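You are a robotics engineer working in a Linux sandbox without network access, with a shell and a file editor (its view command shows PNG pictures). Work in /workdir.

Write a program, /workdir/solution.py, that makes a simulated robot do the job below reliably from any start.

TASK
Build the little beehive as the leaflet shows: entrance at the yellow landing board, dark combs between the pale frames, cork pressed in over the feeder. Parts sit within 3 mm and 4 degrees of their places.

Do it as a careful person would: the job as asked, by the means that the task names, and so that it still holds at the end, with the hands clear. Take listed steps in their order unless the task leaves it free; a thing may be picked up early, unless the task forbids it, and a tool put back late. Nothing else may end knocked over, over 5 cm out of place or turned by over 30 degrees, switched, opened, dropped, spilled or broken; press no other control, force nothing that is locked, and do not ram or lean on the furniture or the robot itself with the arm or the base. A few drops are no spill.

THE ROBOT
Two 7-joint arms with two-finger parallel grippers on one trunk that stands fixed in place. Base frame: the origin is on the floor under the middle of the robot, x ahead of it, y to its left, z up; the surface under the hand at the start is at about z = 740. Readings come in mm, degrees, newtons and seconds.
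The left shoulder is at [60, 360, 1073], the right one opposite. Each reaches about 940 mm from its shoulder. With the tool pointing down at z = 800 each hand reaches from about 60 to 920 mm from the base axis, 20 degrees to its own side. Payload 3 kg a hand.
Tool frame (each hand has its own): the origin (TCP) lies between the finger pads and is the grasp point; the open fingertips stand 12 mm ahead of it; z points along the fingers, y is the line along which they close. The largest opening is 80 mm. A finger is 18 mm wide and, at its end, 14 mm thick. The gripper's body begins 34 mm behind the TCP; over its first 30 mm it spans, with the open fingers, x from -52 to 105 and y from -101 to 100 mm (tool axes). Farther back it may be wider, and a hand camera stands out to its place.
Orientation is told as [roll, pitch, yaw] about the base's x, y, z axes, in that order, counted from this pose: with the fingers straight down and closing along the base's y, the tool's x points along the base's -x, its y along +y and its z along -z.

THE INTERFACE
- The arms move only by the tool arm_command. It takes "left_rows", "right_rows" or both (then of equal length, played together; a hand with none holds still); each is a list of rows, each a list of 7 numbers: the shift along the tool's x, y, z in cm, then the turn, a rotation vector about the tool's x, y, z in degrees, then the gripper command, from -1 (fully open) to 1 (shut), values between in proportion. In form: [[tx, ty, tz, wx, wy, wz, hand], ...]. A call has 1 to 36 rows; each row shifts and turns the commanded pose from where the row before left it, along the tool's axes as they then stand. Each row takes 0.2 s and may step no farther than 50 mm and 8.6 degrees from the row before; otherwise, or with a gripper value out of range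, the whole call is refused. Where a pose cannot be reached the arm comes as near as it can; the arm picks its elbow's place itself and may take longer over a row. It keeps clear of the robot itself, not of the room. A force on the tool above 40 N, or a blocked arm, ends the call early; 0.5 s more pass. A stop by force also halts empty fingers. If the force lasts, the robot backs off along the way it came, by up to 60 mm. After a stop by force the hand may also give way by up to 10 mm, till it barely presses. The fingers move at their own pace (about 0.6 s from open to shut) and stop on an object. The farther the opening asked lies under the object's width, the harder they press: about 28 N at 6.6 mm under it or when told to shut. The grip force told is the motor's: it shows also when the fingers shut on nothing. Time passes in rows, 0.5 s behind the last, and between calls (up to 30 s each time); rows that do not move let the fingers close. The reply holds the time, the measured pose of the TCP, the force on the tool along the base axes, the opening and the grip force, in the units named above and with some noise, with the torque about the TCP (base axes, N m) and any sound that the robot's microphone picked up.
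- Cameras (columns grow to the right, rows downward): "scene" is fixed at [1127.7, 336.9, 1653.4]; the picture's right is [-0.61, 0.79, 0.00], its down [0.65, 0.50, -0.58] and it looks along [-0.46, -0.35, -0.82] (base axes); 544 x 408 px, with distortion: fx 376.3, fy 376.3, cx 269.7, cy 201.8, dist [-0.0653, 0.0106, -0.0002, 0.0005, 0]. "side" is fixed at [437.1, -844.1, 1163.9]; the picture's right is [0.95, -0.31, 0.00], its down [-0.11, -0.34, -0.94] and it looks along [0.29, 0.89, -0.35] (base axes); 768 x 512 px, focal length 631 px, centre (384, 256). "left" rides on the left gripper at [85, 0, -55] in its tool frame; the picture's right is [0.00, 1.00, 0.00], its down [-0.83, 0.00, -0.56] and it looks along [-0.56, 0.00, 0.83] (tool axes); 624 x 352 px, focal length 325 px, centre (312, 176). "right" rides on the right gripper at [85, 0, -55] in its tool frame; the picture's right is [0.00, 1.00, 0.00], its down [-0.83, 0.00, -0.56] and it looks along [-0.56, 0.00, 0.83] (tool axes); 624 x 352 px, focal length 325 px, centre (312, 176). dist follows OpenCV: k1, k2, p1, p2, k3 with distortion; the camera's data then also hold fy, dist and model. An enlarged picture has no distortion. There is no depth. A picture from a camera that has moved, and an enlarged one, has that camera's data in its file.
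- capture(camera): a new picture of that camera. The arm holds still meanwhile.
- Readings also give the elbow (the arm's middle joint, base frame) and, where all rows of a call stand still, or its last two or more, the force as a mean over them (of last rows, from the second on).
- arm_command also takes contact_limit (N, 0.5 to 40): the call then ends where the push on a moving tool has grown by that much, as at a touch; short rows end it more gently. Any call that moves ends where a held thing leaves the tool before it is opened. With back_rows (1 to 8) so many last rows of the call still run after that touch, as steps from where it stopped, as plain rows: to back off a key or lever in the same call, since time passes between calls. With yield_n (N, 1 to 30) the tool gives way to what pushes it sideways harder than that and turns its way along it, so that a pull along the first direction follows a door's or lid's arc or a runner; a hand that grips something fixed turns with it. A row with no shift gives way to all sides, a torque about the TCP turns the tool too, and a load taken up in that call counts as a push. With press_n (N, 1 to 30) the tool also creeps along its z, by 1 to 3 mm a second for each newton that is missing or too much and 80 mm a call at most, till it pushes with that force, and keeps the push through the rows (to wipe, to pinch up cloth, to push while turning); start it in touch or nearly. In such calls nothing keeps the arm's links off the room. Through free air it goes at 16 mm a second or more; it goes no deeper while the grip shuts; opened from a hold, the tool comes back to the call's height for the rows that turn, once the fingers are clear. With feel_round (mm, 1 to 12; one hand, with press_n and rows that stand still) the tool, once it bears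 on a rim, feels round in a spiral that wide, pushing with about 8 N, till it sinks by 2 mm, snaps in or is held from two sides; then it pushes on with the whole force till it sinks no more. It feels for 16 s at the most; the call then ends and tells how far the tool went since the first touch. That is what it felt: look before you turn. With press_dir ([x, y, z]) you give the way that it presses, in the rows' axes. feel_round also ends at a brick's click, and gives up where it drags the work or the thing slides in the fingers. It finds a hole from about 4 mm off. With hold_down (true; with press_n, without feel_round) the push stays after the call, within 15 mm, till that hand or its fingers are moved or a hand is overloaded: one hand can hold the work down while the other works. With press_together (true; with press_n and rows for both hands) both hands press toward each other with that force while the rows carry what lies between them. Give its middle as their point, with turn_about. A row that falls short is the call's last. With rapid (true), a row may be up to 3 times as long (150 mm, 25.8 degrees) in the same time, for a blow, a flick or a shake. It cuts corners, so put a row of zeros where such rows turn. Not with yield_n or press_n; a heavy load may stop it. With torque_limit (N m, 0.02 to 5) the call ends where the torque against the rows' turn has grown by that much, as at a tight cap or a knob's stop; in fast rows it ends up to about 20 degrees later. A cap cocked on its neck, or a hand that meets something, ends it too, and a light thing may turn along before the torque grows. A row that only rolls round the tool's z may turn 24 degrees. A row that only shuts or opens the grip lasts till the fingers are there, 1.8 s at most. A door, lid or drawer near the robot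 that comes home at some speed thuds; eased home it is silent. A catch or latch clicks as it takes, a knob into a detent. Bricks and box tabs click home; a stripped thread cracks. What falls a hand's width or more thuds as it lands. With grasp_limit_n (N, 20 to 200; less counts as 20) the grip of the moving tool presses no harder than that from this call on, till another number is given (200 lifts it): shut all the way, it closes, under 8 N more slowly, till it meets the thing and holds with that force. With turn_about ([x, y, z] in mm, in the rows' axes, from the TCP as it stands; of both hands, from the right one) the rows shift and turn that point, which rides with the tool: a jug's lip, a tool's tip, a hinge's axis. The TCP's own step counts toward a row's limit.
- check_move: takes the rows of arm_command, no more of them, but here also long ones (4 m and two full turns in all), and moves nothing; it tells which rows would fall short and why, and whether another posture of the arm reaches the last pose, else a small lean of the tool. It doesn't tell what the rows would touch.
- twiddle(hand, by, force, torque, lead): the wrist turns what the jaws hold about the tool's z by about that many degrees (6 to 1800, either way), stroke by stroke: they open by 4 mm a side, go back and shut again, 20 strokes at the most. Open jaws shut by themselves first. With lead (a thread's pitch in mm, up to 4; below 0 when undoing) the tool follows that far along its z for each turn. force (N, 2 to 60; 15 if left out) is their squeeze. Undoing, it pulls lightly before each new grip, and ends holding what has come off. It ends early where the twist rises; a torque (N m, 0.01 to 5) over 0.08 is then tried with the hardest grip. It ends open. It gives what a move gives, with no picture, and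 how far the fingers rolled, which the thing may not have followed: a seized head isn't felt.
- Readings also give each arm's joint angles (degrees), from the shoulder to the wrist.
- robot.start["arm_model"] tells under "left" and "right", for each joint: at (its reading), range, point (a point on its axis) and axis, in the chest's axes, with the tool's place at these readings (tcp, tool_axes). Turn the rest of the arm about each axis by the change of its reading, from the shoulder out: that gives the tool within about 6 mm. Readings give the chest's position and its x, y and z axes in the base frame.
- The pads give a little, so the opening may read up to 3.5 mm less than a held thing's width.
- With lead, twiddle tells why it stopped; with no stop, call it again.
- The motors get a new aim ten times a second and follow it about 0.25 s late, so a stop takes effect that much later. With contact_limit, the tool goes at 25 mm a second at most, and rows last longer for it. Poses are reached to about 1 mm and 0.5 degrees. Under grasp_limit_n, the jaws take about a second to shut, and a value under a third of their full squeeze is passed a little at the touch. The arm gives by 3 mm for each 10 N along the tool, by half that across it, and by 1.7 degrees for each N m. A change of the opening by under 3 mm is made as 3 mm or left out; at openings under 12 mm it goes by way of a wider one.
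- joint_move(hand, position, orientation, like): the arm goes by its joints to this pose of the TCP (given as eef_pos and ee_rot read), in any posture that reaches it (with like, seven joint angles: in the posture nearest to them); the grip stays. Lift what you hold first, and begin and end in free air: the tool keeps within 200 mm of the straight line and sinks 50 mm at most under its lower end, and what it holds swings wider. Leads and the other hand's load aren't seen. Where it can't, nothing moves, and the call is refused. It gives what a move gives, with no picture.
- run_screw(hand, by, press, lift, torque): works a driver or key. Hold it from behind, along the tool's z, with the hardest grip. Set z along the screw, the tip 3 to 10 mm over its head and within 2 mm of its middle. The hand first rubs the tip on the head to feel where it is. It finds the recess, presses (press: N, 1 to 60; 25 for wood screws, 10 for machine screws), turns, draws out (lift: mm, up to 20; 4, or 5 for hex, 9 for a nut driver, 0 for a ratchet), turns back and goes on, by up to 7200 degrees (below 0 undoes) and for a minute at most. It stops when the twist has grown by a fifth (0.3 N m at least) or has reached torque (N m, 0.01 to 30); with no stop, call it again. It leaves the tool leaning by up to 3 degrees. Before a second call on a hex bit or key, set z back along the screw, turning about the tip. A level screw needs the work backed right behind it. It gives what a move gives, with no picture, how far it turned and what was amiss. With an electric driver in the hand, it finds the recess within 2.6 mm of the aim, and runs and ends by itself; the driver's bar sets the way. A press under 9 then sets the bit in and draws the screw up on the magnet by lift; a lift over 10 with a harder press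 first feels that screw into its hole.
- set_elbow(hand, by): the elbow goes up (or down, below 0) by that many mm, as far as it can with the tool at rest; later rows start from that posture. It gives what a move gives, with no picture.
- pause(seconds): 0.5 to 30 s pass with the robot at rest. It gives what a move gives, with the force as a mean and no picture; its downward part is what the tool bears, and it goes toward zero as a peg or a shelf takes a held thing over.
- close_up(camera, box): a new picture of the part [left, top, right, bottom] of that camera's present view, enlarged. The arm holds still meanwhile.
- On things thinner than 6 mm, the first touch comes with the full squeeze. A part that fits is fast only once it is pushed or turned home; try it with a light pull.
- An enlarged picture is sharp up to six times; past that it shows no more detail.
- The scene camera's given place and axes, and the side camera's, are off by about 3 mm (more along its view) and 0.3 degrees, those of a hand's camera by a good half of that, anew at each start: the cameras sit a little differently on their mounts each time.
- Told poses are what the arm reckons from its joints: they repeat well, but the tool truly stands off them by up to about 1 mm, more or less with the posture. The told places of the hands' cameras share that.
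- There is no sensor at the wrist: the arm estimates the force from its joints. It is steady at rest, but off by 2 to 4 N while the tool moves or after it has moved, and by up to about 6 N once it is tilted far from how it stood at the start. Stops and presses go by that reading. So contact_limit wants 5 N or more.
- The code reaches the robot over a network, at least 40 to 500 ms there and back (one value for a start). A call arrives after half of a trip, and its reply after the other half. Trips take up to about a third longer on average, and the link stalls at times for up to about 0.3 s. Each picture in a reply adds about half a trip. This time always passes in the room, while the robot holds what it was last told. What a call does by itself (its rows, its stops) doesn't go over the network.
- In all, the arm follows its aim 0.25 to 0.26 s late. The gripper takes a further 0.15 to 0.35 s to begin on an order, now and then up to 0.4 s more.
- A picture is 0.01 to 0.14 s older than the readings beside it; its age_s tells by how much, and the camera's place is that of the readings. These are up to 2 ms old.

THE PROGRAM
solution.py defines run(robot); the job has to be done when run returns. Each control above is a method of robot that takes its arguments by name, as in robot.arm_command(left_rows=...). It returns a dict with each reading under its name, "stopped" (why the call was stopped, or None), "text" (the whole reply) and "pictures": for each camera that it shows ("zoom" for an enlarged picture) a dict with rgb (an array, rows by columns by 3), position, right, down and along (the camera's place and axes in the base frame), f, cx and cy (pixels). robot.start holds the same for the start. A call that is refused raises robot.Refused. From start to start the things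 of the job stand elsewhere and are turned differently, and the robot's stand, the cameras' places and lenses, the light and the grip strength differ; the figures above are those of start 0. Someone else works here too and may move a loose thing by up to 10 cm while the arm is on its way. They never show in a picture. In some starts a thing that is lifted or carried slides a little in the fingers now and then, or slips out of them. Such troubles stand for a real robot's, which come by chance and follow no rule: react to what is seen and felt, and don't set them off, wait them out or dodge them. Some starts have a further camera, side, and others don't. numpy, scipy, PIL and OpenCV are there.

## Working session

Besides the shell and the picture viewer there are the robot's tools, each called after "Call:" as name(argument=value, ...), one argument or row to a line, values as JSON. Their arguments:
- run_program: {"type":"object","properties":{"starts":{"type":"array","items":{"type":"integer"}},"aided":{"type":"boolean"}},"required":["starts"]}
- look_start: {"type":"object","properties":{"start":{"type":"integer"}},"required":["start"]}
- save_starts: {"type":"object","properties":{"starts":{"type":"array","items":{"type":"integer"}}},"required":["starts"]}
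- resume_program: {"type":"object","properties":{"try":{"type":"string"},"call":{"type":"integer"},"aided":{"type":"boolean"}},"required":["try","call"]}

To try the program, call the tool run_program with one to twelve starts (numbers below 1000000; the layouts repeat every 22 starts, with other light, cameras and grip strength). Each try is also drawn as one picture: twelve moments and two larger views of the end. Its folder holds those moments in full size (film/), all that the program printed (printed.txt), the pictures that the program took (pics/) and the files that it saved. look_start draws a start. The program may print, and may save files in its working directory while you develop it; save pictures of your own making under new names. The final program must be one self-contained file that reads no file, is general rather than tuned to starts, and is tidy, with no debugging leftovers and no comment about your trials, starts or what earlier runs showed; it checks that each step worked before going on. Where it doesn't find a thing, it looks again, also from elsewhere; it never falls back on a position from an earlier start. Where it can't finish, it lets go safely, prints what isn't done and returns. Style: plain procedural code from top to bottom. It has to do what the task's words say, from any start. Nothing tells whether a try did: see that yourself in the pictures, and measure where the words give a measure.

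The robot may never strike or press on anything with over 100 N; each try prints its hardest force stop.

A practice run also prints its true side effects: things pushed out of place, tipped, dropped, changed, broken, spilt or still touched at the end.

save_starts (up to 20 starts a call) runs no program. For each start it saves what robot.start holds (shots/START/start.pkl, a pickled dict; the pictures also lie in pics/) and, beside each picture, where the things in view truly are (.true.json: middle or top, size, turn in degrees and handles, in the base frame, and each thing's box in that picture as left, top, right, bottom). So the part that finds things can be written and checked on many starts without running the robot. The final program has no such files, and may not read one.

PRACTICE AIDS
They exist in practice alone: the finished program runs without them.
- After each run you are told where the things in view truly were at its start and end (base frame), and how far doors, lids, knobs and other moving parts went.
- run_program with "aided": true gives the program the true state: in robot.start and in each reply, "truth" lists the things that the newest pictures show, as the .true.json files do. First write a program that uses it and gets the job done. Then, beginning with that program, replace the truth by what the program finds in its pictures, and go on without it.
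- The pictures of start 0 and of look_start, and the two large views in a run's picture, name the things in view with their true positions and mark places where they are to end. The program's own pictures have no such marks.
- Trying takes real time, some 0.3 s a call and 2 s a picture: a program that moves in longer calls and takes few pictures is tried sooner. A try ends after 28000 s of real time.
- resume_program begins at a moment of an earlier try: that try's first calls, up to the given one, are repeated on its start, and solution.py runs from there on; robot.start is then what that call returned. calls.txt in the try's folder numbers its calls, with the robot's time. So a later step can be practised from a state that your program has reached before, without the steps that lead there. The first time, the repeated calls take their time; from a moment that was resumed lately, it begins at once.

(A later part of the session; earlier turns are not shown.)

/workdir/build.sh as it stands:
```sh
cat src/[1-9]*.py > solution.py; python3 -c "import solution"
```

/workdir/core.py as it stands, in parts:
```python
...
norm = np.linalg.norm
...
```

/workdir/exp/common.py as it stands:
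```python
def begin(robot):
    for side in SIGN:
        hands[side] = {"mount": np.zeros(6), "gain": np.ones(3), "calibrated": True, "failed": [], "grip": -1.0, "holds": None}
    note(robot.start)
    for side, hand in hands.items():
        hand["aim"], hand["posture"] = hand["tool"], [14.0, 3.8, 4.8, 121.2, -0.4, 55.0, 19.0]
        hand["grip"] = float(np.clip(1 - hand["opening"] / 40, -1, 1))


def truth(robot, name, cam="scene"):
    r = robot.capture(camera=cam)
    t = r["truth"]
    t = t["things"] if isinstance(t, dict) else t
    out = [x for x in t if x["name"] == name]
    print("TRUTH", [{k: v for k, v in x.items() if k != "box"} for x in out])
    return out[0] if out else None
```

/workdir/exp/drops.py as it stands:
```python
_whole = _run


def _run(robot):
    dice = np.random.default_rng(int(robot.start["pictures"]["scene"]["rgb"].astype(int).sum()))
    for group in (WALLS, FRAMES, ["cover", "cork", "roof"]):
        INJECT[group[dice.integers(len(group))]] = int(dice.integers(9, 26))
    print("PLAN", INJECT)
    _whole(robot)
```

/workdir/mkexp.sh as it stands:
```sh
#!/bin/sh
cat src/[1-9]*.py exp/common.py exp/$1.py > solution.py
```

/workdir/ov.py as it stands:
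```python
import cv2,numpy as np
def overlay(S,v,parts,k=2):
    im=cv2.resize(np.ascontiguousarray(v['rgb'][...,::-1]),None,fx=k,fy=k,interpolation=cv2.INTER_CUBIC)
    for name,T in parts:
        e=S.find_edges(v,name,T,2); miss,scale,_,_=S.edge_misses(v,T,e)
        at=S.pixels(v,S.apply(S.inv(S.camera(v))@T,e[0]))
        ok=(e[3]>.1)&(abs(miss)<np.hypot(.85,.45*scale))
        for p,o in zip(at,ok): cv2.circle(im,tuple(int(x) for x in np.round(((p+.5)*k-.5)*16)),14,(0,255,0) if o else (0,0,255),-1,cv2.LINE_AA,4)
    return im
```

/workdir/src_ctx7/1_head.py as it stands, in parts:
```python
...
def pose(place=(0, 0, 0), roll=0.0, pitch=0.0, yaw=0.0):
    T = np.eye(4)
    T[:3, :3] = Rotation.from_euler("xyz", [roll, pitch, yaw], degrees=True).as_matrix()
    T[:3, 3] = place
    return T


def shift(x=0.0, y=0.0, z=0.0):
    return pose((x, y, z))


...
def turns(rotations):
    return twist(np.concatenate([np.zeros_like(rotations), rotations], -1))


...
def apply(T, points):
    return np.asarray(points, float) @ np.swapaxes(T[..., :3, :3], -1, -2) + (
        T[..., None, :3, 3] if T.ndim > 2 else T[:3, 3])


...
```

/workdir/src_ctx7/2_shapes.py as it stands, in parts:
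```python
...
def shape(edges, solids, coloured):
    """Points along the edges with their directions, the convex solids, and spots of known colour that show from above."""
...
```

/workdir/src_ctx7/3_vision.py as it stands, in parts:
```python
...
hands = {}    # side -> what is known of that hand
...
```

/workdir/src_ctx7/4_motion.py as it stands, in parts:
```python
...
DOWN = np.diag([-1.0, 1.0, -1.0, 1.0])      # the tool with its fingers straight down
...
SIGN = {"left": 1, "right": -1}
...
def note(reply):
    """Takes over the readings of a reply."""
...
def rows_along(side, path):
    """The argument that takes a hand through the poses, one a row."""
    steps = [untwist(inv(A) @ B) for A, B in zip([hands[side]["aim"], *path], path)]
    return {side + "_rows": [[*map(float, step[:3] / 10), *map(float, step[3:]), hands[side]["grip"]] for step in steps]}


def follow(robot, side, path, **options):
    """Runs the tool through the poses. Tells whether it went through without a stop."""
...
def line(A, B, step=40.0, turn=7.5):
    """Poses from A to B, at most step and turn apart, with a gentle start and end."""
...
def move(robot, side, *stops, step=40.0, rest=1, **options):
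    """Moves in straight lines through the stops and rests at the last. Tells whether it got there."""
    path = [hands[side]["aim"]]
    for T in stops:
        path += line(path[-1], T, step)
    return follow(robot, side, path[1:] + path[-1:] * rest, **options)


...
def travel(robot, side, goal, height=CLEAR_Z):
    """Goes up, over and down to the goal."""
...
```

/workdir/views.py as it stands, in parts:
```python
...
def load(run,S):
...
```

```bash
cd /workdir && cat > exp/turn.py <<'E'
import pickle
ARMS={}
def set_arms(start):
    chest=np.eye(4); chest[:3,:3]=np.transpose(start["chest axes"]); chest[:3,3]=start["chest position"]
    for side in SIGN:
        m=start["arm_model"][side]
        tool=np.eye(4); tool[:3,:3]=np.transpose(m["tool_axes"]); tool[:3,3]=m["tcp"]
        axes=np.array(m["axis"])@chest[:3,:3].T
        ARMS[side]={"at":np.array(m["at"]),"range":np.transpose(m["range"]),"points":apply(chest,m["point"]),"axes":axes/norm(axes,axis=1,keepdims=True),"tool":chest@tool}
def forward(side,joints):
    arm=ARMS[side]; T=np.tile(np.eye(4),(len(joints),1,1)); lines=[]
    for point,axis,angle in zip(arm["points"],arm["axes"],(joints-arm["at"]).T):
        lines.append((T[:,:3,:3]@point+T[:,:3,3],T[:,:3,:3]@axis))
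        T=T@shift(*point)@turns(angle[:,None]*axis)@shift(*-point)
    return T@arm["tool"]

def jm(robot, side, T, like=None):
    turn = Rotation.from_matrix((T @ DOWN)[:3, :3]).as_euler("xyz", degrees=True)
    try:
        kw = {} if like is None else {"like": list(map(float,like))}
        reply = note(robot.joint_move(hand=side, position=T[:3, 3].tolist(), orientation=turn.tolist(), **kw))
        hands[side]["aim"] = T
        print("   t", reply["time"], "joints", hands[side]["joints"], "elbow", reply[side + "_elbow"], reply["stopped"], hands[side]["opening"])
        return True
    except robot.Refused as e:
        print("   refused", e)

def _run(robot):
    begin(robot)
    print(list(robot.start))
    s="left"; h=hands[s]; h["grip"]=1.0
    set_arms(pickle.load(open("/workdir/runs/027_start66/replies.pkl","rb"))[0] if "arm_model" not in robot.start else robot.start)
    q0=h["joints"].copy(); H=h["aim"].copy()
    for goal in ([14,3.8,4.8,121,0,55,-116],[14,3.8,4.8,121,0,55,-30],[14,3.8,4.8,121,0,55,60]):
        qs=q0+(np.array(goal)-q0)*np.linspace(0,1,31)[1:,None]
        path=list(forward(s,qs))
        print(goal,path[-1][:3,3].round(), np.min([p[2,3] for p in path]), robot.check_move(**rows_along(s,path))["text"])
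    for T,like in ((pose((620,150,1090),yaw=-45)@DOWN,None),(pose((620,150,1090),yaw=-130)@DOWN,h["posture"]),(pose((620,250,1150),yaw=-45)@DOWN,h["posture"]),(pose((620,150,1090),yaw=-45)@DOWN,h["posture"])):
        if jm(robot,s,T,like):
            jm(robot,s,H,q0)
    q0=h["joints"].copy()
    qs=q0+(np.array([14,3.8,4.8,121,0,55,-30])-q0)*np.linspace(0,1,31)[1:,None]
    follow(robot,s,list(forward(s,qs)))
    print(h["joints"])
E
sh mkexp.sh turn
```

```text
(no output)
```

Call:
resume_program(
  try="027_start66",
  call=270,
  aided=true,
)

```text
start 66: the program ran to its end; ended at 704 s after 9 calls; force stops 0; side effects: hive back is still touched; picture: runs/028_start66/film.png
truly, at the start (base frame, mm): hive floor middle [846.0, 10.0, 802.0], turned -96.0 degrees; long wall middle [729.0, 327.0, 802.0], turned 115.0 degrees; long wall middle [777.0, 349.0, 802.0], turned 115.0 degrees; entrance wall middle [638.0, 285.0, 802.0], turned -65.0 degrees; vent wall middle [685.0, 307.0, 802.0], turned -65.0 degrees; foundation frame middle [616.0, -391.0, 794.0], turned -5.0 degrees; comb frame middle [628.0, -241.0, 794.0], turned -5.0 degrees; comb frame middle [632.0, -191.0, 794.0], turned -5.0 degrees; foundation frame middle [620.0, -341.0, 794.0], turned -5.0 degrees; frame feeder middle [624.0, -291.0, 794.0], turned -5.0 degrees; inner cover middle [644.0, 11.0, 757.0], turned -82.0 degrees; hive roof middle [828.0, -302.0, 780.0], turned -90.0 degrees; cork middle [705.0, 164.0, 752.0], turned -85.0 degrees; slotted stand middle [624.0, -291.0, 754.0], turned -5.0 degrees; slotted stand middle [709.0, 318.0, 754.0], turned -65.0 degrees
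truly, at the end (base frame, mm): hive floor middle [671.0, -12.0, 802.0], turned -100.0 degrees; long wall middle [605.0, -20.0, 812.0], turned -100.0 degrees; long wall middle [729.0, -42.0, 812.0], turned 80.0 degrees; entrance wall middle [684.0, 63.0, 812.0], turned -10.0 degrees; vent wall middle [593.0, 172.0, 964.0], turned 131.0 degrees; foundation frame middle [616.0, -391.0, 794.0], turned -5.0 degrees; comb frame middle [628.0, -241.0, 794.0], turned -5.0 degrees; comb frame middle [632.0, -191.0, 794.0], turned -5.0 degrees; foundation frame middle [620.0, -341.0, 794.0], turned -5.0 degrees; frame feeder middle [624.0, -291.0, 794.0], turned -5.0 degrees; inner cover middle [761.0, 580.0, 757.0], turned 0.0 degrees; hive roof middle [828.0, -302.0, 780.0], turned -90.0 degrees; cork middle [757.0, 220.0, 753.0], turned -117.0 degrees; slotted stand middle [709.0, 318.0, 754.0], turned -65.0 degrees
.6  0.3  0.4  0.2  0.3  0.3] F [ 0.2  0.4 -0.1] w 9.0 
[ 22.3   4.1  -3.7 120.6   0.8  55.5 -30.9]
```

```bash
cd /workdir && cut -c1-300 runs/028_start66/printed.txt | head -30; cat runs/028_start66/calls.txt | tail -12
```

```text
['stopped', 'text', 'time', 'left_eef_pos', 'left_ee_rot', 'left_contact_force', 'left_mean force', 'left_wrist_torque', 'left_gripper_width', 'left_grip_force', 'left_joint angles', 'left_elbow', 'right_eef_pos', 'right_ee_rot', 'right_contact_force', 'right_mean force', 'right_wrist_torque', 'righ
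[14, 3.8, 4.8, 121, 0, 55, -116] [ 585.  181. 1025.] 1005.6007217777 every row is in reach
[14, 3.8, 4.8, 121, 0, 55, -30] [ 585.  181. 1025.] 1005.6110015371031 every row is in reach
[14, 3.8, 4.8, 121, 0, 55, 60] [ 585.  181. 1025.] 1005.6335534239265 every row is in reach
   refused it found no way there; nothing moved
   t 692.9 joints [-47.8  58.7  98.  101.2 -58.   90.9 -74.5] elbow [297.9, 501.0, 1247.0] None 9.0
   t 697.1 joints [  32.8    3.9   -2.7  138.4 -134.8   61.4 -115.7] elbow [148.9, 307.1, 1383.0] None 9.0
   refused it found no way there; nothing moved
   refused it found no way there; nothing moved
  #9 t703.7 l n30 [ 585.5  180.8 1024.7   -0.4   -0.1  -49.1] err [-0.6  0.3  0.4  0.2  0.3  0.3] F [ 0.2  0.4 -0.1] w 9.0 
[ 22.3   4.1  -3.7 120.6   0.8  55.5 -30.9]
                                                                                                                                                                                                                                                                                                            
265 677.7 s arm_command
266 679.9 s arm_command
267 681.0 s arm_command
268 682.4 s arm_command
269 687.0 s arm_command
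270 687.9 s arm_command
271 688.0 s check_move
272 688.0 s check_move
273 688.1 s check_move
274 692.9 s joint_move
275 697.1 s joint_move
276 703.7 s arm_command
```

```bash
cd /workdir && sh build.sh && python3 drops.py | cut -c1-200; cat exp/collect.py
```

```text
0 025_start1001 153 entrance wall [686. 138.] [([596.0, 228.0, 798.0], 43.0, 90)]
1 025_start1001 336 pale frame 2 [667. -31.] [([655.0, -129.0, 785.0], -5.0, 0)]
2 025_start1001 389 cork [629. 254.] [([628.0, 254.0, 752.0], -81.0, 0)]
3 025_start1001 422 roof [ 888. -290.] [([888.0, -290.0, 780.0], -89.0, 0)]
4 025_start1002 74 long wall 1 [754. 283.] [([751.0, 289.0, 802.0], 93.0, 3)]
5 025_start1002 101 comb 2 [670.  42.] [([651.0, 63.0, 768.0], 35.0, 90)]
6 025_start1002 124 roof [ 764. -169.] [([791.0, -227.0, 780.0], -86.0, 0)]
7 025_start1003 109 long wall 2 [727.  -2.] [([728.0, -2.0, 812.0], 80.0, 0)]
8 025_start1003 138 comb 1 [658. -20.] [([655.0, -69.0, 768.0], 89.0, 90)]
9 025_start1003 161 roof [681. -23.] [([709.0, -116.0, 846.0], -94.0, 32)]
10 025_start1005 129 entrance wall [684. 120.] [([683.0, 168.0, 805.0], -33.0, 15)]
11 025_start1005 184 feeder [ 646. -194.] [([709.0, -332.0, 785.0], 4.0, 63)]
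12 025_start1005 230 cork [652. -53.] [([651.0, -53.0, 874.0], -93.0, 0)]
13 025_start1005 257 roof [663.  10.] [([925.0, -102.0, 780.0], -98.0, 153)]
14 025_start1006 75 long wall 2 [722. 219.] [([756.0, 211.0, 800.0], 54.0, 55)]
15 025_start1006 102 pale frame 1 [ 639. -301.] [([636.0, -336.0, 793.0], -5.0, 27)]
16 025_start1006 125 roof [713. -83.] [([771.0, -112.0, 827.0], -85.0, 40)]
17 025_start1007 129 entrance wall [679. 148.] [([734.0, 192.0, 761.0], -64.0, 82)]
18 025_start1007 267 pale frame 1 [656. -87.] [([661.0, -154.0, 785.0], -13.0, 0)]
19 025_start1007 317 cork [652.  79.] [([649.0, 153.0, 752.0], -110.0, 0)]
20 025_start1007 342 roof [697. -83.] [([768.0, -119.0, 833.0], -118.0, 52)]
_whole, _att = _run, attempt


class Lost(Exception):
    pass


def recover(robot, side, name, seats):
    rise(robot, side, step=20)
    target = np.clip(middle(name)[:2], (600, -600), (900, 600))
    side = nearer_hand(side, target)
    stand_back(robot, OTHER[side])
    hands[side]["grip"], views = -1.0, []
    for yaw, slant in ((-130, 28), (-50, 14), (35, 36), (-90, 45)):
        travel(robot, side, viewpoint(side, (*target, TABLE + 40), 400, yaw * SIGN[side], slant))
        views.append(look(robot, side))
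    t = robot.capture(camera=side)["truth"]
    SNAPS[("drop", CALLS[0])] = (side, name, seats, snapshot(), t, target)
    print(f"#{CALLS[0]} DROP {name}")
    astray.discard(name)
    del places[name]
    raise Lost()


def attempt(robot, step, side, name, seats=()):
    if name not in places or (name == "cork" and "cover" not in built):
        return
    try:
        _att(robot, step, side, name, seats)
    except Lost:
        stand_back(robot, "left"); stand_back(robot, "right")


def _run(robot):
    dice = np.random.default_rng(int(robot.start["pictures"]["scene"]["rgb"].astype(int).sum()))
    global steps
    all_steps = steps
    def steps():
        plan = all_steps()
        w, f = dice.integers(4), dice.integers(4, 9)
        lids = [9] if dice.random() < 0.25 else [10]
        for k in [w, f, *lids, 11]:
            INJECT[plan[k][2]] = int(dice.integers(9, 24))
        print("PLAN", INJECT)
        if w < 2:
            INJECT[plan[f][2]] = int(dice.integers(9, 24))
            return plan[:w + 1] + [plan[f]] + plan[11:]
        return plan[:f + 1] + plan[9:]
    _whole(robot)
```

View /workdir/v/a.png

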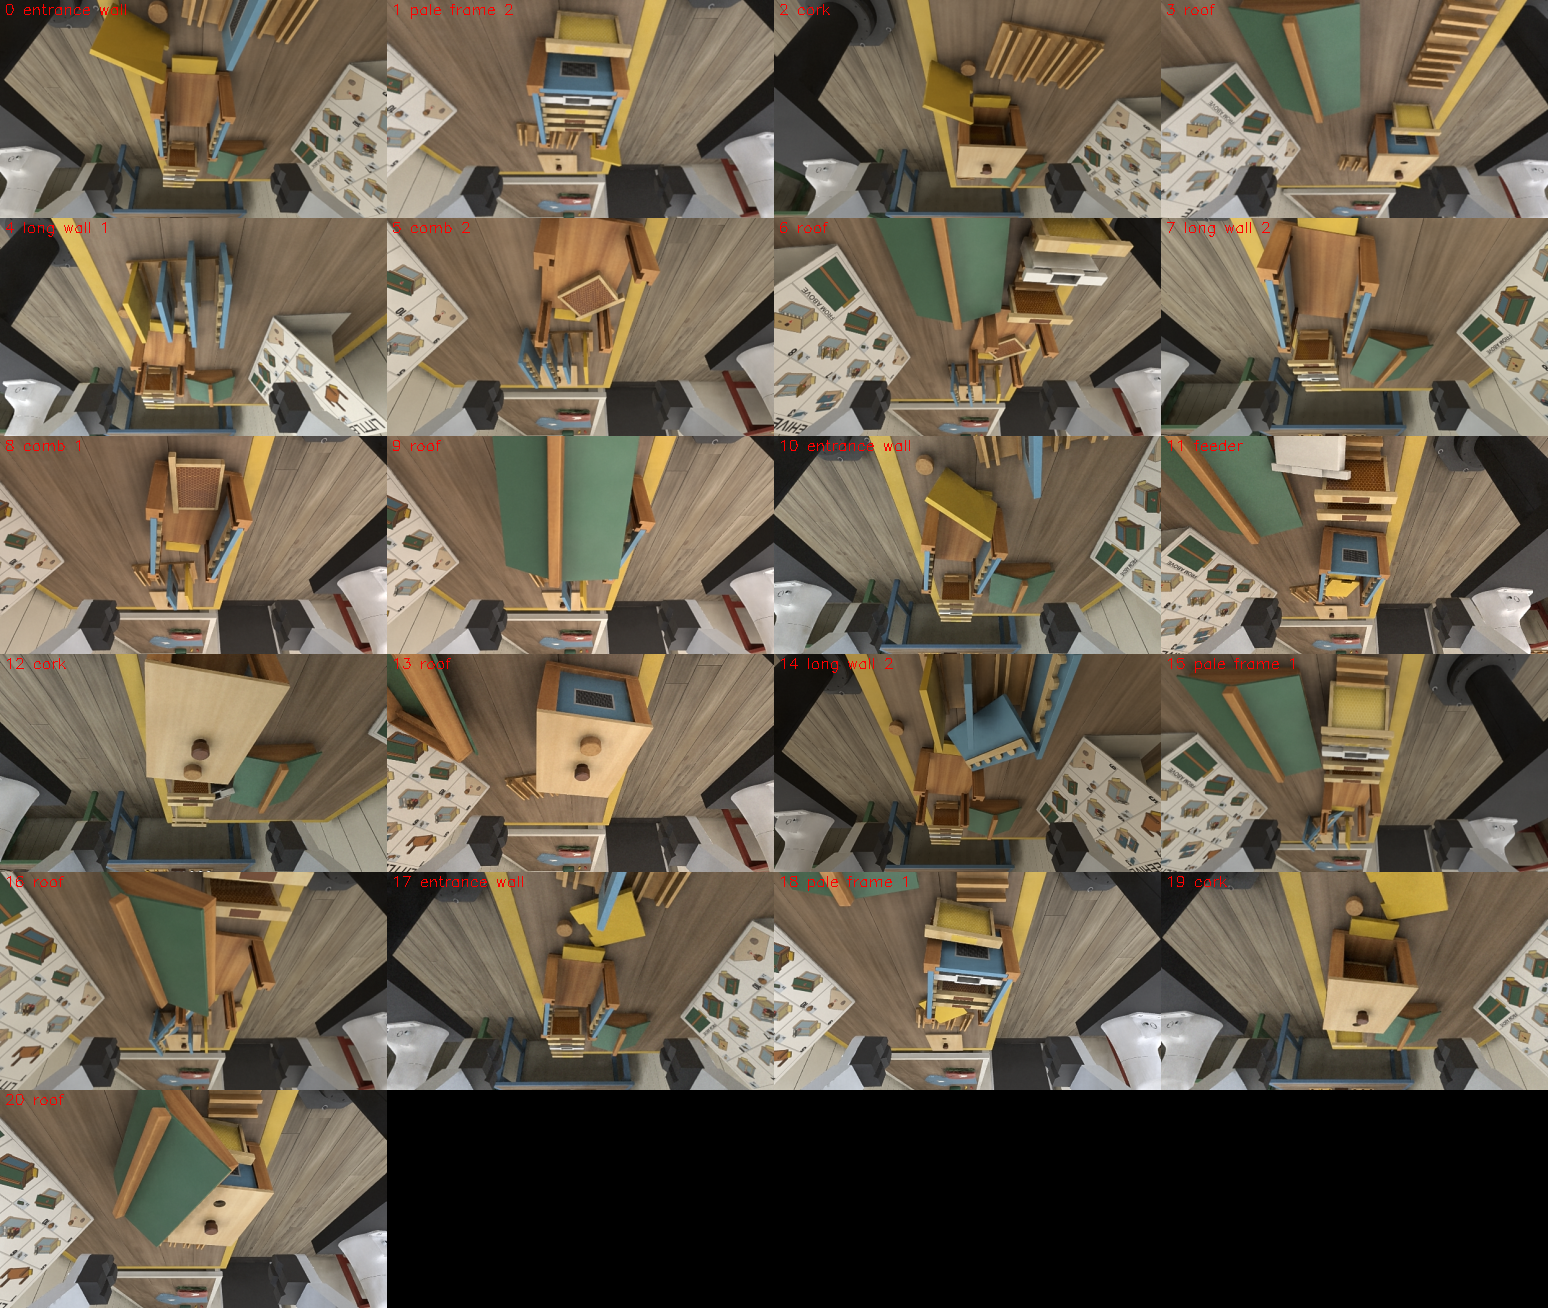

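```bash
cd /workdir && ls runs/027_start66/pics/*.png | sed -n '62,90p' | xargs -n1 basename | tr '\n' ' '; python3 replay.py 027_start66 216 159,172,185,198,214 > /dev/null; python3 -c "
import cv2,numpy as np
ims=[cv2.imread(f'v/r{c}.png') for c in (159,172,185,198)]
print(ims[0].shape)
im=np.hstack(ims); cv2.imwrite('v/a.png',cv2.resize(im,None,fx=1900/im.shape[1],fy=1900/im.shape[1],interpolation=cv2.INTER_AREA))"
```

```text
204_left.png 214_left.png 216_left.png 219_left.png 229_left.png 231_left.png 233_left.png 247_left.png 249_left.png 251_left.png 264_left.png 267_left.png 269_left.png 282_left.png 284_left.png 286_left.png 296_left.png 298_left.png 300_left.png 327_left.png 329_left.png 331_left.png 333_left.png 335_left.png 337_left.png 350_left.png 352_left.png 354_left.png 357_left.png (2112, 1248, 3)
```

View /workdir/v/a.png

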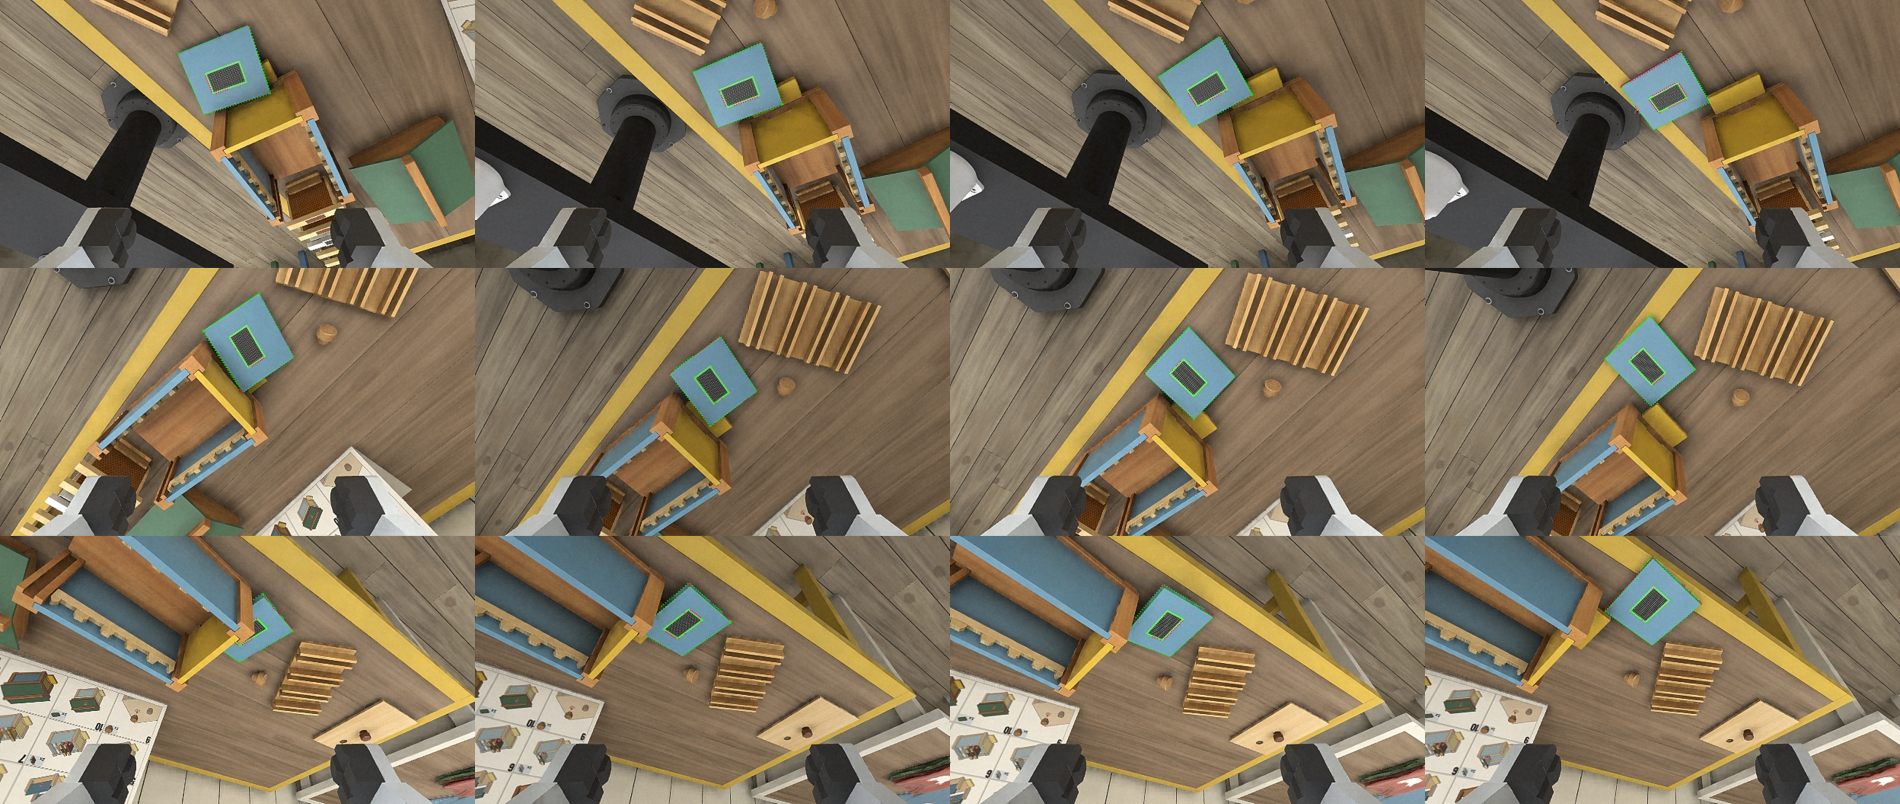

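```bash
cd /workdir && cat > exp/drag2.py <<'E'
def _run(robot):
    begin(robot)
    s = "left"; h = hands[s]
    def where():
        t = robot.capture(camera=s)["truth"]; t = t["things"] if isinstance(t, dict) else t
        t = [x for x in t if x["name"] == "vent wall"]
        return np.r_[t[0]["centre"][:2], t[0]["yaw"]] if t else None
    now = np.array([887., 182, 175])
    now = where() if where() is not None else np.array([594.,166,171])
    for opening, force, mode, step, pitch in ((80, 9, "pos", 5, 0), (80, 9, "press", 5, 0), (40, 9, "pos", 5, 0), (40, 9, "press", 5, 0), (40, 20, "press", 5, 0), (0, 9, "pos", 5, 0), (40, 4, "press", 5, 0), (40, 9, "pos", 5, 20), (40, 9, "pos", 1.5, 0)):
      for way in (1, -1):
        h["grip"] = 1 - opening / 40
        T = pose((now[0], now[1], 749 + 9 * np.sin(np.radians(pitch))), yaw=-10, pitch=pitch) @ DOWN @ shift(z=-12)
        if way == 1: travel(robot, s, shift(z=10) @ T, 800 if h["aim"][2,3] < 900 else 980)
        move(robot, s, shift(z=3) @ T, step=5)
        d = np.array([-15., 25, 0]) * way
        if mode == "pos":
            move(robot, s, shift(z=-force * 0.4) @ T, step=2, rest=2)
            move(robot, s, shift(*d) @ h["aim"], step=step, rest=2)
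        else:
            path = [h["aim"]] * 8 + line(h["aim"], shift(*d) @ h["aim"], step)
            follow(robot, s, path + path[-1:] * 2, press_n=force, press_dir=(-path[0][2, :3]).tolist()); h["aim"] = path[-1]
        F = h["force"].copy()
        move(robot, s, shift(z=20) @ h["aim"], step=10, rest=1)
        new = where()
        print("RESULT", opening, force, mode, step, pitch, d[:2], "->", new - now, F); now = new
E
sh mkexp.sh drag2
```

```text
(no output)
```

Call:
resume_program(
  try="027_start66",
  call=198,
  aided=true,
)

```text
start 66: the program ran to its end; ended at 610 s after 97 calls; force stops 0; side effects: none; picture: runs/029_start66/film.png
truly, at the start (base frame, mm): hive floor middle [846.0, 10.0, 802.0], turned -96.0 degrees; long wall middle [729.0, 327.0, 802.0], turned 115.0 degrees; long wall middle [777.0, 349.0, 802.0], turned 115.0 degrees; entrance wall middle [638.0, 285.0, 802.0], turned -65.0 degrees; vent wall middle [685.0, 307.0, 802.0], turned -65.0 degrees; foundation frame middle [616.0, -391.0, 794.0], turned -5.0 degrees; comb frame middle [628.0, -241.0, 794.0], turned -5.0 degrees; comb frame middle [632.0, -191.0, 794.0], turned -5.0 degrees; foundation frame middle [620.0, -341.0, 794.0], turned -5.0 degrees; frame feeder middle [624.0, -291.0, 794.0], turned -5.0 degrees; inner cover middle [644.0, 11.0, 757.0], turned -82.0 degrees; hive roof middle [828.0, -302.0, 780.0], turned -90.0 degrees; cork middle [705.0, 164.0, 752.0], turned -85.0 degrees; slotted stand middle [624.0, -291.0, 754.0], turned -5.0 degrees; slotted stand middle [709.0, 318.0, 754.0], turned -65.0 degrees
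truly, at the end (base frame, mm): hive floor middle [697.0, -21.0, 802.0], turned -110.0 degrees; long wall middle [631.0, -17.0, 812.0], turned -110.0 degrees; long wall middle [749.0, -60.0, 812.0], turned 70.0 degrees; entrance wall middle [723.0, 51.0, 812.0], turned -20.0 degrees; vent wall middle [608.0, 160.0, 744.0], turned -25.0 degrees; foundation frame middle [616.0, -391.0, 794.0], turned -5.0 degrees; comb frame middle [628.0, -241.0, 794.0], turned -5.0 degrees; comb frame middle [632.0, -191.0, 794.0], turned -5.0 degrees; foundation frame middle [620.0, -341.0, 794.0], turned -5.0 degrees; frame feeder middle [624.0, -291.0, 794.0], turned -5.0 degrees; inner cover middle [761.0, 580.0, 757.0], turned 0.0 degrees; hive roof middle [828.0, -302.0, 780.0], turned -90.0 degrees; cork middle [757.0, 220.0, 753.0], turned -117.0 degrees; slotted stand middle [709.0, 319.0, 754.0], turned -66.0 degrees; slotted stand middle [624.0, -291.0, 754.0], turned -5.0 degrees
. ] F [-0.9  0.9  1.4] w 39.9 
RESULT 40 9 pos 1.5 0 [ 15. -25.] -> [ 8. -7.  0.] [-4.9  2.9 13. ]
```

```bash
cd /workdir && grep -v "^  #" runs/029_start66/printed.txt | cut -c1-200 | head -40
```

```text
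#4 joints [ 10.1   2.8   9.9 112.2  -0.3  65.   10.3]
RESULT 80 9 pos 5 0 [-15.  25.] -> [-10.  17.  -1.] [ 1.7 -1.7  7.9]
RESULT 80 9 pos 5 0 [ 15. -25.] -> [ 14. -23.  -1.] [-0.9  3.5  7.1]
RESULT 80 9 press 5 0 [-15.  25.] -> [-13.  22.   1.] [-0.1 -1.1  8.5]
RESULT 80 9 press 5 0 [ 15. -25.] -> [ 14. -22.  -1.] [-1.7  3.8 10.2]
RESULT 40 9 pos 5 0 [-15.  25.] -> [-14.  21.  -1.] [ 0.3 -2.9  8.3]
RESULT 40 9 pos 5 0 [ 15. -25.] -> [ 14. -21.  -4.] [-2.4  1.8 11.6]
RESULT 40 9 press 5 0 [-15.  25.] -> [-12.  21.  -3.] [ 1.2 -1.1  8.5]
RESULT 40 9 press 5 0 [ 15. -25.] -> [ 11. -18.   2.] [-3.1  2.9  9.6]
RESULT 40 20 press 5 0 [-15.  25.] -> [-11.  21.   0.] [ 0.3  2.3 20.2]
RESULT 40 20 press 5 0 [ 15. -25.] -> [ 15. -23.   0.] [ 0.6  0.5 18.9]
RESULT 0 9 pos 5 0 [-15.  25.] -> [-13.  23.  -9.] [ 2.1 -2.1  8.4]
RESULT 0 9 pos 5 0 [ 15. -25.] -> [ 14. -24.   1.] [-1.   0.1  9.9]
RESULT 40 4 press 5 0 [-15.  25.] -> [-11.  20.   0.] [0.8 1.2 3.1]
RESULT 40 4 press 5 0 [ 15. -25.] -> [ 12. -19.   0.] [-3.5  2.5  4.1]
#74 reach every row is in reach
RESULT 40 9 pos 5 20 [-15.  25.] -> [-13.  22.   0.] [ 2.  -3.2 12.1]
RESULT 40 9 pos 5 20 [ 15. -25.] -> [ 12. -21.   0.] [-4.5  6.  18.8]
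#86 reach every row is in reach
RESULT 40 9 pos 1.5 0 [-15.  25.] -> [-4.  4.  0.] [ 2.9 -2.2 10.4]
RESULT 40 9 pos 1.5 0 [ 15. -25.] -> [ 8. -7.  0.] [-4.9  2.9 13. ]
                                                                                                                                                                                                        
```

```bash
cd /workdir && cat > exp/drag2.py <<'E'
def _run(robot):
    begin(robot)
    s = "left"; h = hands[s]
    def where():
        t = robot.capture(camera=s)["truth"]; t = t["things"] if isinstance(t, dict) else t
        t = [x for x in t if x["name"] == "vent wall"]
        return np.r_[t[0]["centre"][:2], t[0]["yaw"]] if t else None
    now = np.array([594.,166,171])
    first = True
    for opening, force, step, turn, d, a in ((40, 9, 15, 8, (-20, 10), 0), (80, 9, 15, 3, (0, 0), -24), (80, 9, 15, 3, (0, 0), 24), (80, 9, 15, 8, (0, 0), -24), (80, 9, 15, 8, (0, 0), 24), (40, 9, 15, 8, (0, 0), -24), (40, 9, 15, 8, (0, 0), 24),
          (60, 9, 15, 8, (0, 0), -24), (60, 9, 15, 8, (0, 0), 24), (80, 4, 15, 8, (0, 0), -24), (80, 4, 15, 8, (0, 0), 24), (80, 9, 10, 8, (-15, 15), -24), (80, 9, 10, 8, (15, -15), 24), (80, 9, 10, 8, (0, 0), -80), (80, 9, 10, 8, (0, 0), 80),
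          (40, 9, 15, 8, (30, -5), 0), (40, 9, 15, 8, (-40, 15), 0), (40, 4, 15, 8, (40, -15), 0)):
        h["grip"] = 1 - opening / 40
        T = pose((now[0], now[1], 749), yaw=-95 + (now[2] - 171 + 90) % 180 - 90) @ DOWN @ shift(z=-12)
        travel(robot, s, shift(z=10) @ T, 980 if first else 780); first = False
        move(robot, s, shift(z=3) @ T, step=5)
        path = [h["aim"]] * 8 + line(h["aim"], shift(*d) @ h["aim"] @ pose(yaw=-a), min(step, 12), turn)
        follow(robot, s, path + path[-1:] * 2, press_n=force, press_dir=(-path[0][2, :3]).tolist()); h["aim"] = path[-1]
        F = h["force"].copy()
        move(robot, s, shift(z=20) @ h["aim"], step=10, rest=1)
        new = where(); new[2] = now[2] + (new[2] - now[2] + 90) % 180 - 90
        print("RESULT", opening, force, step, turn, d, a, "->", new - now, F); now = new
E
sh mkexp.sh drag2
```

```text
(no output)
```

Call:
resume_program(
  try="027_start66",
  call=198,
  aided=true,
)

```text
start 66: the program ran to its end; ended at 516 s after 28 calls; force stops 0; side effects: none; picture: runs/030_start66/film.png
truly, at the start (base frame, mm): hive floor middle [846.0, 10.0, 802.0], turned -96.0 degrees; long wall middle [729.0, 327.0, 802.0], turned 115.0 degrees; long wall middle [777.0, 349.0, 802.0], turned 115.0 degrees; entrance wall middle [638.0, 285.0, 802.0], turned -65.0 degrees; vent wall middle [685.0, 307.0, 802.0], turned -65.0 degrees; foundation frame middle [616.0, -391.0, 794.0], turned -5.0 degrees; comb frame middle [628.0, -241.0, 794.0], turned -5.0 degrees; comb frame middle [632.0, -191.0, 794.0], turned -5.0 degrees; foundation frame middle [620.0, -341.0, 794.0], turned -5.0 degrees; frame feeder middle [624.0, -291.0, 794.0], turned -5.0 degrees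; inner cover middle [644.0, 11.0, 757.0], turned -82.0 degrees; hive roof middle [828.0, -302.0, 780.0], turned -90.0 degrees; cork middle [705.0, 164.0, 752.0], turned -85.0 degrees; slotted stand middle [624.0, -291.0, 754.0], turned -5.0 degrees; slotted stand middle [709.0, 318.0, 754.0], turned -65.0 degrees
truly, at the end (base frame, mm): hive floor middle [671.0, -12.0, 802.0], turned -100.0 degrees; long wall middle [605.0, -20.0, 812.0], turned -100.0 degrees; long wall middle [729.0, -42.0, 812.0], turned 80.0 degrees; entrance wall middle [684.0, 63.0, 812.0], turned -10.0 degrees; vent wall middle [576.0, 172.0, 744.0], turned -10.0 degrees; foundation frame middle [616.0, -391.0, 794.0], turned -5.0 degrees; comb frame middle [628.0, -241.0, 794.0], turned -5.0 degrees; comb frame middle [632.0, -191.0, 794.0], turned -5.0 degrees; foundation frame middle [620.0, -341.0, 794.0], turned -5.0 degrees; frame feeder middle [624.0, -291.0, 794.0], turned -5.0 degrees; inner cover middle [761.0, 580.0, 757.0], turned 0.0 degrees; hive roof middle [828.0, -302.0, 780.0], turned -90.0 degrees; cork middle [757.0, 220.0, 753.0], turned -117.0 degrees; slotted stand middle [709.0, 318.0, 754.0], turned -65.0 degrees
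rm did not get where it was sent")
<run_path>.Setback: the left arm did not get where it was sent
```

```bash
cd /workdir && grep -v "^  #" runs/030_start66/printed.txt | cut -c1-200 | head -40
```

```text
#2 joints [-56.6  13.7  81.4 112.1 -14.9  66.4 -64.7]
RESULT 40 9 15 8 (-20, 10) 0 -> [-17.   9.   0.] [ 1.6 -0.8  8.6]
RESULT 80 9 15 3 (0, 0) -24 -> [ 0.  0. -3.] [2.5 0.9 8.3]
RESULT 80 9 15 3 (0, 0) 24 -> [0. 0. 4.] [0.5 0.2 8.4]
RESULT 80 9 15 8 (0, 0) -24 -> [  0.  -1. -20.] [-0.8 -1.5  9.8]
RESULT 80 9 15 8 (0, 0) 24 -> [-1. -2. 18.] [-0.3  0.3  7.5]
Traceback (most recent call last):
  File "solution.py", line 2014, in run
    _run(counted)
    ~~~~^^^^^^^^^
  File "solution.py", line 2052, in _run
    travel(robot, s, shift(z=10) @ T, 980 if first else 780); first = False
    ~~~~~~^^^^^^^^^^^^^^^^^^^^^^^^^^^^^^^^^^^^^^^^^^^^^^^^^^
  File "solution.py", line 939, in travel
    raise Setback(f"the {side} arm did not get where it was sent")
<run_path>.Setback: the left arm did not get where it was sent

                                                                                                                                                                                                        
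```

```bash
cd /workdir && grep "^  #" runs/030_start66/printed.txt | cut -c1-250 | tail -4; sed -i 's/((40, 9, 15, 8, (-20, 10), 0), (80, 9, 15, 3, (0, 0), -24), (80, 9, 15, 3, (0, 0), 24), (80, 9, 15, 8, (0, 0), -24), (80, 9, 15, 8, (0, 0), 24),/((40, 9, 15, 8, (-20, 10), 0), (80, 9, 15, 8, (0, 0), -24), (80, 9, 15, 8, (0, 0), 24), (80, 20, 15, 8, (0, 0), -24), (80, 20, 15, 8, (0, 0), 24),/; s/yaw=-95 + (now\[2\] - 171 + 90) % 180 - 90/yaw=-9 + (now[2] - 171 + 135) % 180 - 135/' exp/drag2.py; sh mkexp.sh drag2
```

```text
  #24 t509.5 l n3 [ 577.4  174.   764.1   -0.1   -0.  -113.9] err [ 0.2  0.4 -0.1  0.1 -0.  -0.1] F [-0.3 -0.6  1.2] w 80.1 
  #25 t512.8 l n14 [577.8 173.4 761.3   0.    0.  -90.1] err [-0.6  0.8  2.7  0.   0.   0.1] F [-0.3  0.3  7.5] w 79.8 
  #26 t514.2 l n4 [577.  173.8 778.1   0.    0.  -90. ] err [-0.2  0.   5.9  0.   0.  -0. ] F [ 1.6  0.3 -0.4] w 80.1 
  #28 t516.3 l n4 [576.7 172.6 764.6   0.    0.  -96. ] err [0.7 0.6 6.4 0.  0.  0. ] F [-0.6  0.4  1.2] w 39.9 
```

```bash
cd /workdir && sed -i 's/step=10, rest=1)$/step=10, rest=2); h["aim"] = h["tool"]/' exp/drag2.py; sh mkexp.sh drag2
```

```text
(no output)
```

Call:
resume_program(
  try="027_start66",
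  call=198,
  aided=true,
)

```text
start 66: the program ran to its end; ended at 613 s after 92 calls; force stops 1, the hardest at 40 N; side effects: none; picture: runs/031_start66/film.png
truly, at the start (base frame, mm): hive floor middle [846.0, 10.0, 802.0], turned -96.0 degrees; long wall middle [729.0, 327.0, 802.0], turned 115.0 degrees; long wall middle [777.0, 349.0, 802.0], turned 115.0 degrees; entrance wall middle [638.0, 285.0, 802.0], turned -65.0 degrees; vent wall middle [685.0, 307.0, 802.0], turned -65.0 degrees; foundation frame middle [616.0, -391.0, 794.0], turned -5.0 degrees; comb frame middle [628.0, -241.0, 794.0], turned -5.0 degrees; comb frame middle [632.0, -191.0, 794.0], turned -5.0 degrees; foundation frame middle [620.0, -341.0, 794.0], turned -5.0 degrees; frame feeder middle [624.0, -291.0, 794.0], turned -5.0 degrees; inner cover middle [644.0, 11.0, 757.0], turned -82.0 degrees; hive roof middle [828.0, -302.0, 780.0], turned -90.0 degrees; cork middle [705.0, 164.0, 752.0], turned -85.0 degrees; slotted stand middle [624.0, -291.0, 754.0], turned -5.0 degrees; slotted stand middle [709.0, 318.0, 754.0], turned -65.0 degrees
truly, at the end (base frame, mm): hive floor middle [682.0, -10.0, 802.0], turned -105.0 degrees; long wall middle [617.0, -12.0, 812.0], turned -105.0 degrees; long wall middle [738.0, -45.0, 812.0], turned 75.0 degrees; entrance wall middle [702.0, 64.0, 812.0], turned -15.0 degrees; vent wall middle [597.0, 160.0, 744.0], turned -4.0 degrees; foundation frame middle [616.0, -391.0, 794.0], turned -5.0 degrees; comb frame middle [628.0, -241.0, 794.0], turned -5.0 degrees; comb frame middle [632.0, -191.0, 794.0], turned -5.0 degrees; foundation frame middle [620.0, -341.0, 794.0], turned -5.0 degrees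; frame feeder middle [624.0, -291.0, 794.0], turned -5.0 degrees; inner cover middle [761.0, 580.0, 757.0], turned 0.0 degrees; hive roof middle [828.0, -302.0, 780.0], turned -90.0 degrees; cork middle [757.0, 220.0, 753.0], turned -117.0 degrees; slotted stand middle [709.0, 318.0, 754.0], turned -65.0 degrees
 -0.1  0.3] F [0.7 0.6 1.5] w 39.9 
RESULT 40 4 15 8 (40, -15) 0 -> [ 39. -14.   1.] [0.  0.2 3.6]
```

```bash
cd /workdir && grep -v "^  #" runs/031_start66/printed.txt | cut -c1-200 | head -40
```

```text
#2 joints [ 10.3   2.7   9.8 112.4  -0.5  64.9  11.5]
RESULT 40 9 15 8 (-20, 10) 0 -> [-17.   9.   0.] [ 3.1 -0.4  9.8]
RESULT 80 9 15 8 (0, 0) -24 -> [0. 0. 0.] [-1.   0.8  1.4]
RESULT 80 9 15 8 (0, 0) 24 -> [-1. -1. 14.] [-2.2  1.8 10.9]
RESULT 80 20 15 8 (0, 0) -24 -> [  2.   1. -21.] [-0.5  0.8 20.6]
RESULT 80 20 15 8 (0, 0) 24 -> [ 0. -2. 21.] [ 0.7 -1.3 20.8]
RESULT 40 9 15 8 (0, 0) -24 -> [  1.  -1. -10.] [1.6 0.6 8.7]
RESULT 40 9 15 8 (0, 0) 24 -> [-2. -1.  8.] [-1.5  1.9 11.1]
RESULT 60 9 15 8 (0, 0) -24 -> [  0.   1. -14.] [1.5 1.2 9.1]
RESULT 60 9 15 8 (0, 0) 24 -> [-1. -1. 13.] [-0.3 -0.4 10. ]
RESULT 80 4 15 8 (0, 0) -24 -> [ -4.   0. -10.] [ 0.8 -0.5  4.3]
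RESULT 80 4 15 8 (0, 0) 24 -> [-2. -1.  8.] [0.4 1.1 3.4]
RESULT 80 9 10 8 (-15, 15) -24 -> [-14.  13. -21.] [ 1.1 -2.2  7.6]
RESULT 80 9 10 8 (15, -15) 24 -> [ 13. -15.  20.] [-0.6  1.5 10.7]
RESULT 80 9 10 8 (0, 0) -80 -> [  2.  -1. -73.] [-0.1 -0.5  8.3]
RESULT 80 9 10 8 (0, 0) 80 -> [-5. -1. 69.] [-2.   0.1  9.1]
RESULT 40 9 15 8 (30, -5) 0 -> [28. -6.  0.] [-3.3  0.2  8.9]
RESULT 40 9 15 8 (-40, 15) 0 -> [-36.  14.   0.] [ 2.5 -0.8  8.3]
RESULT 40 4 15 8 (40, -15) 0 -> [ 39. -14.   1.] [0.  0.2 3.6]
                                                                                                                                                                                                        
```

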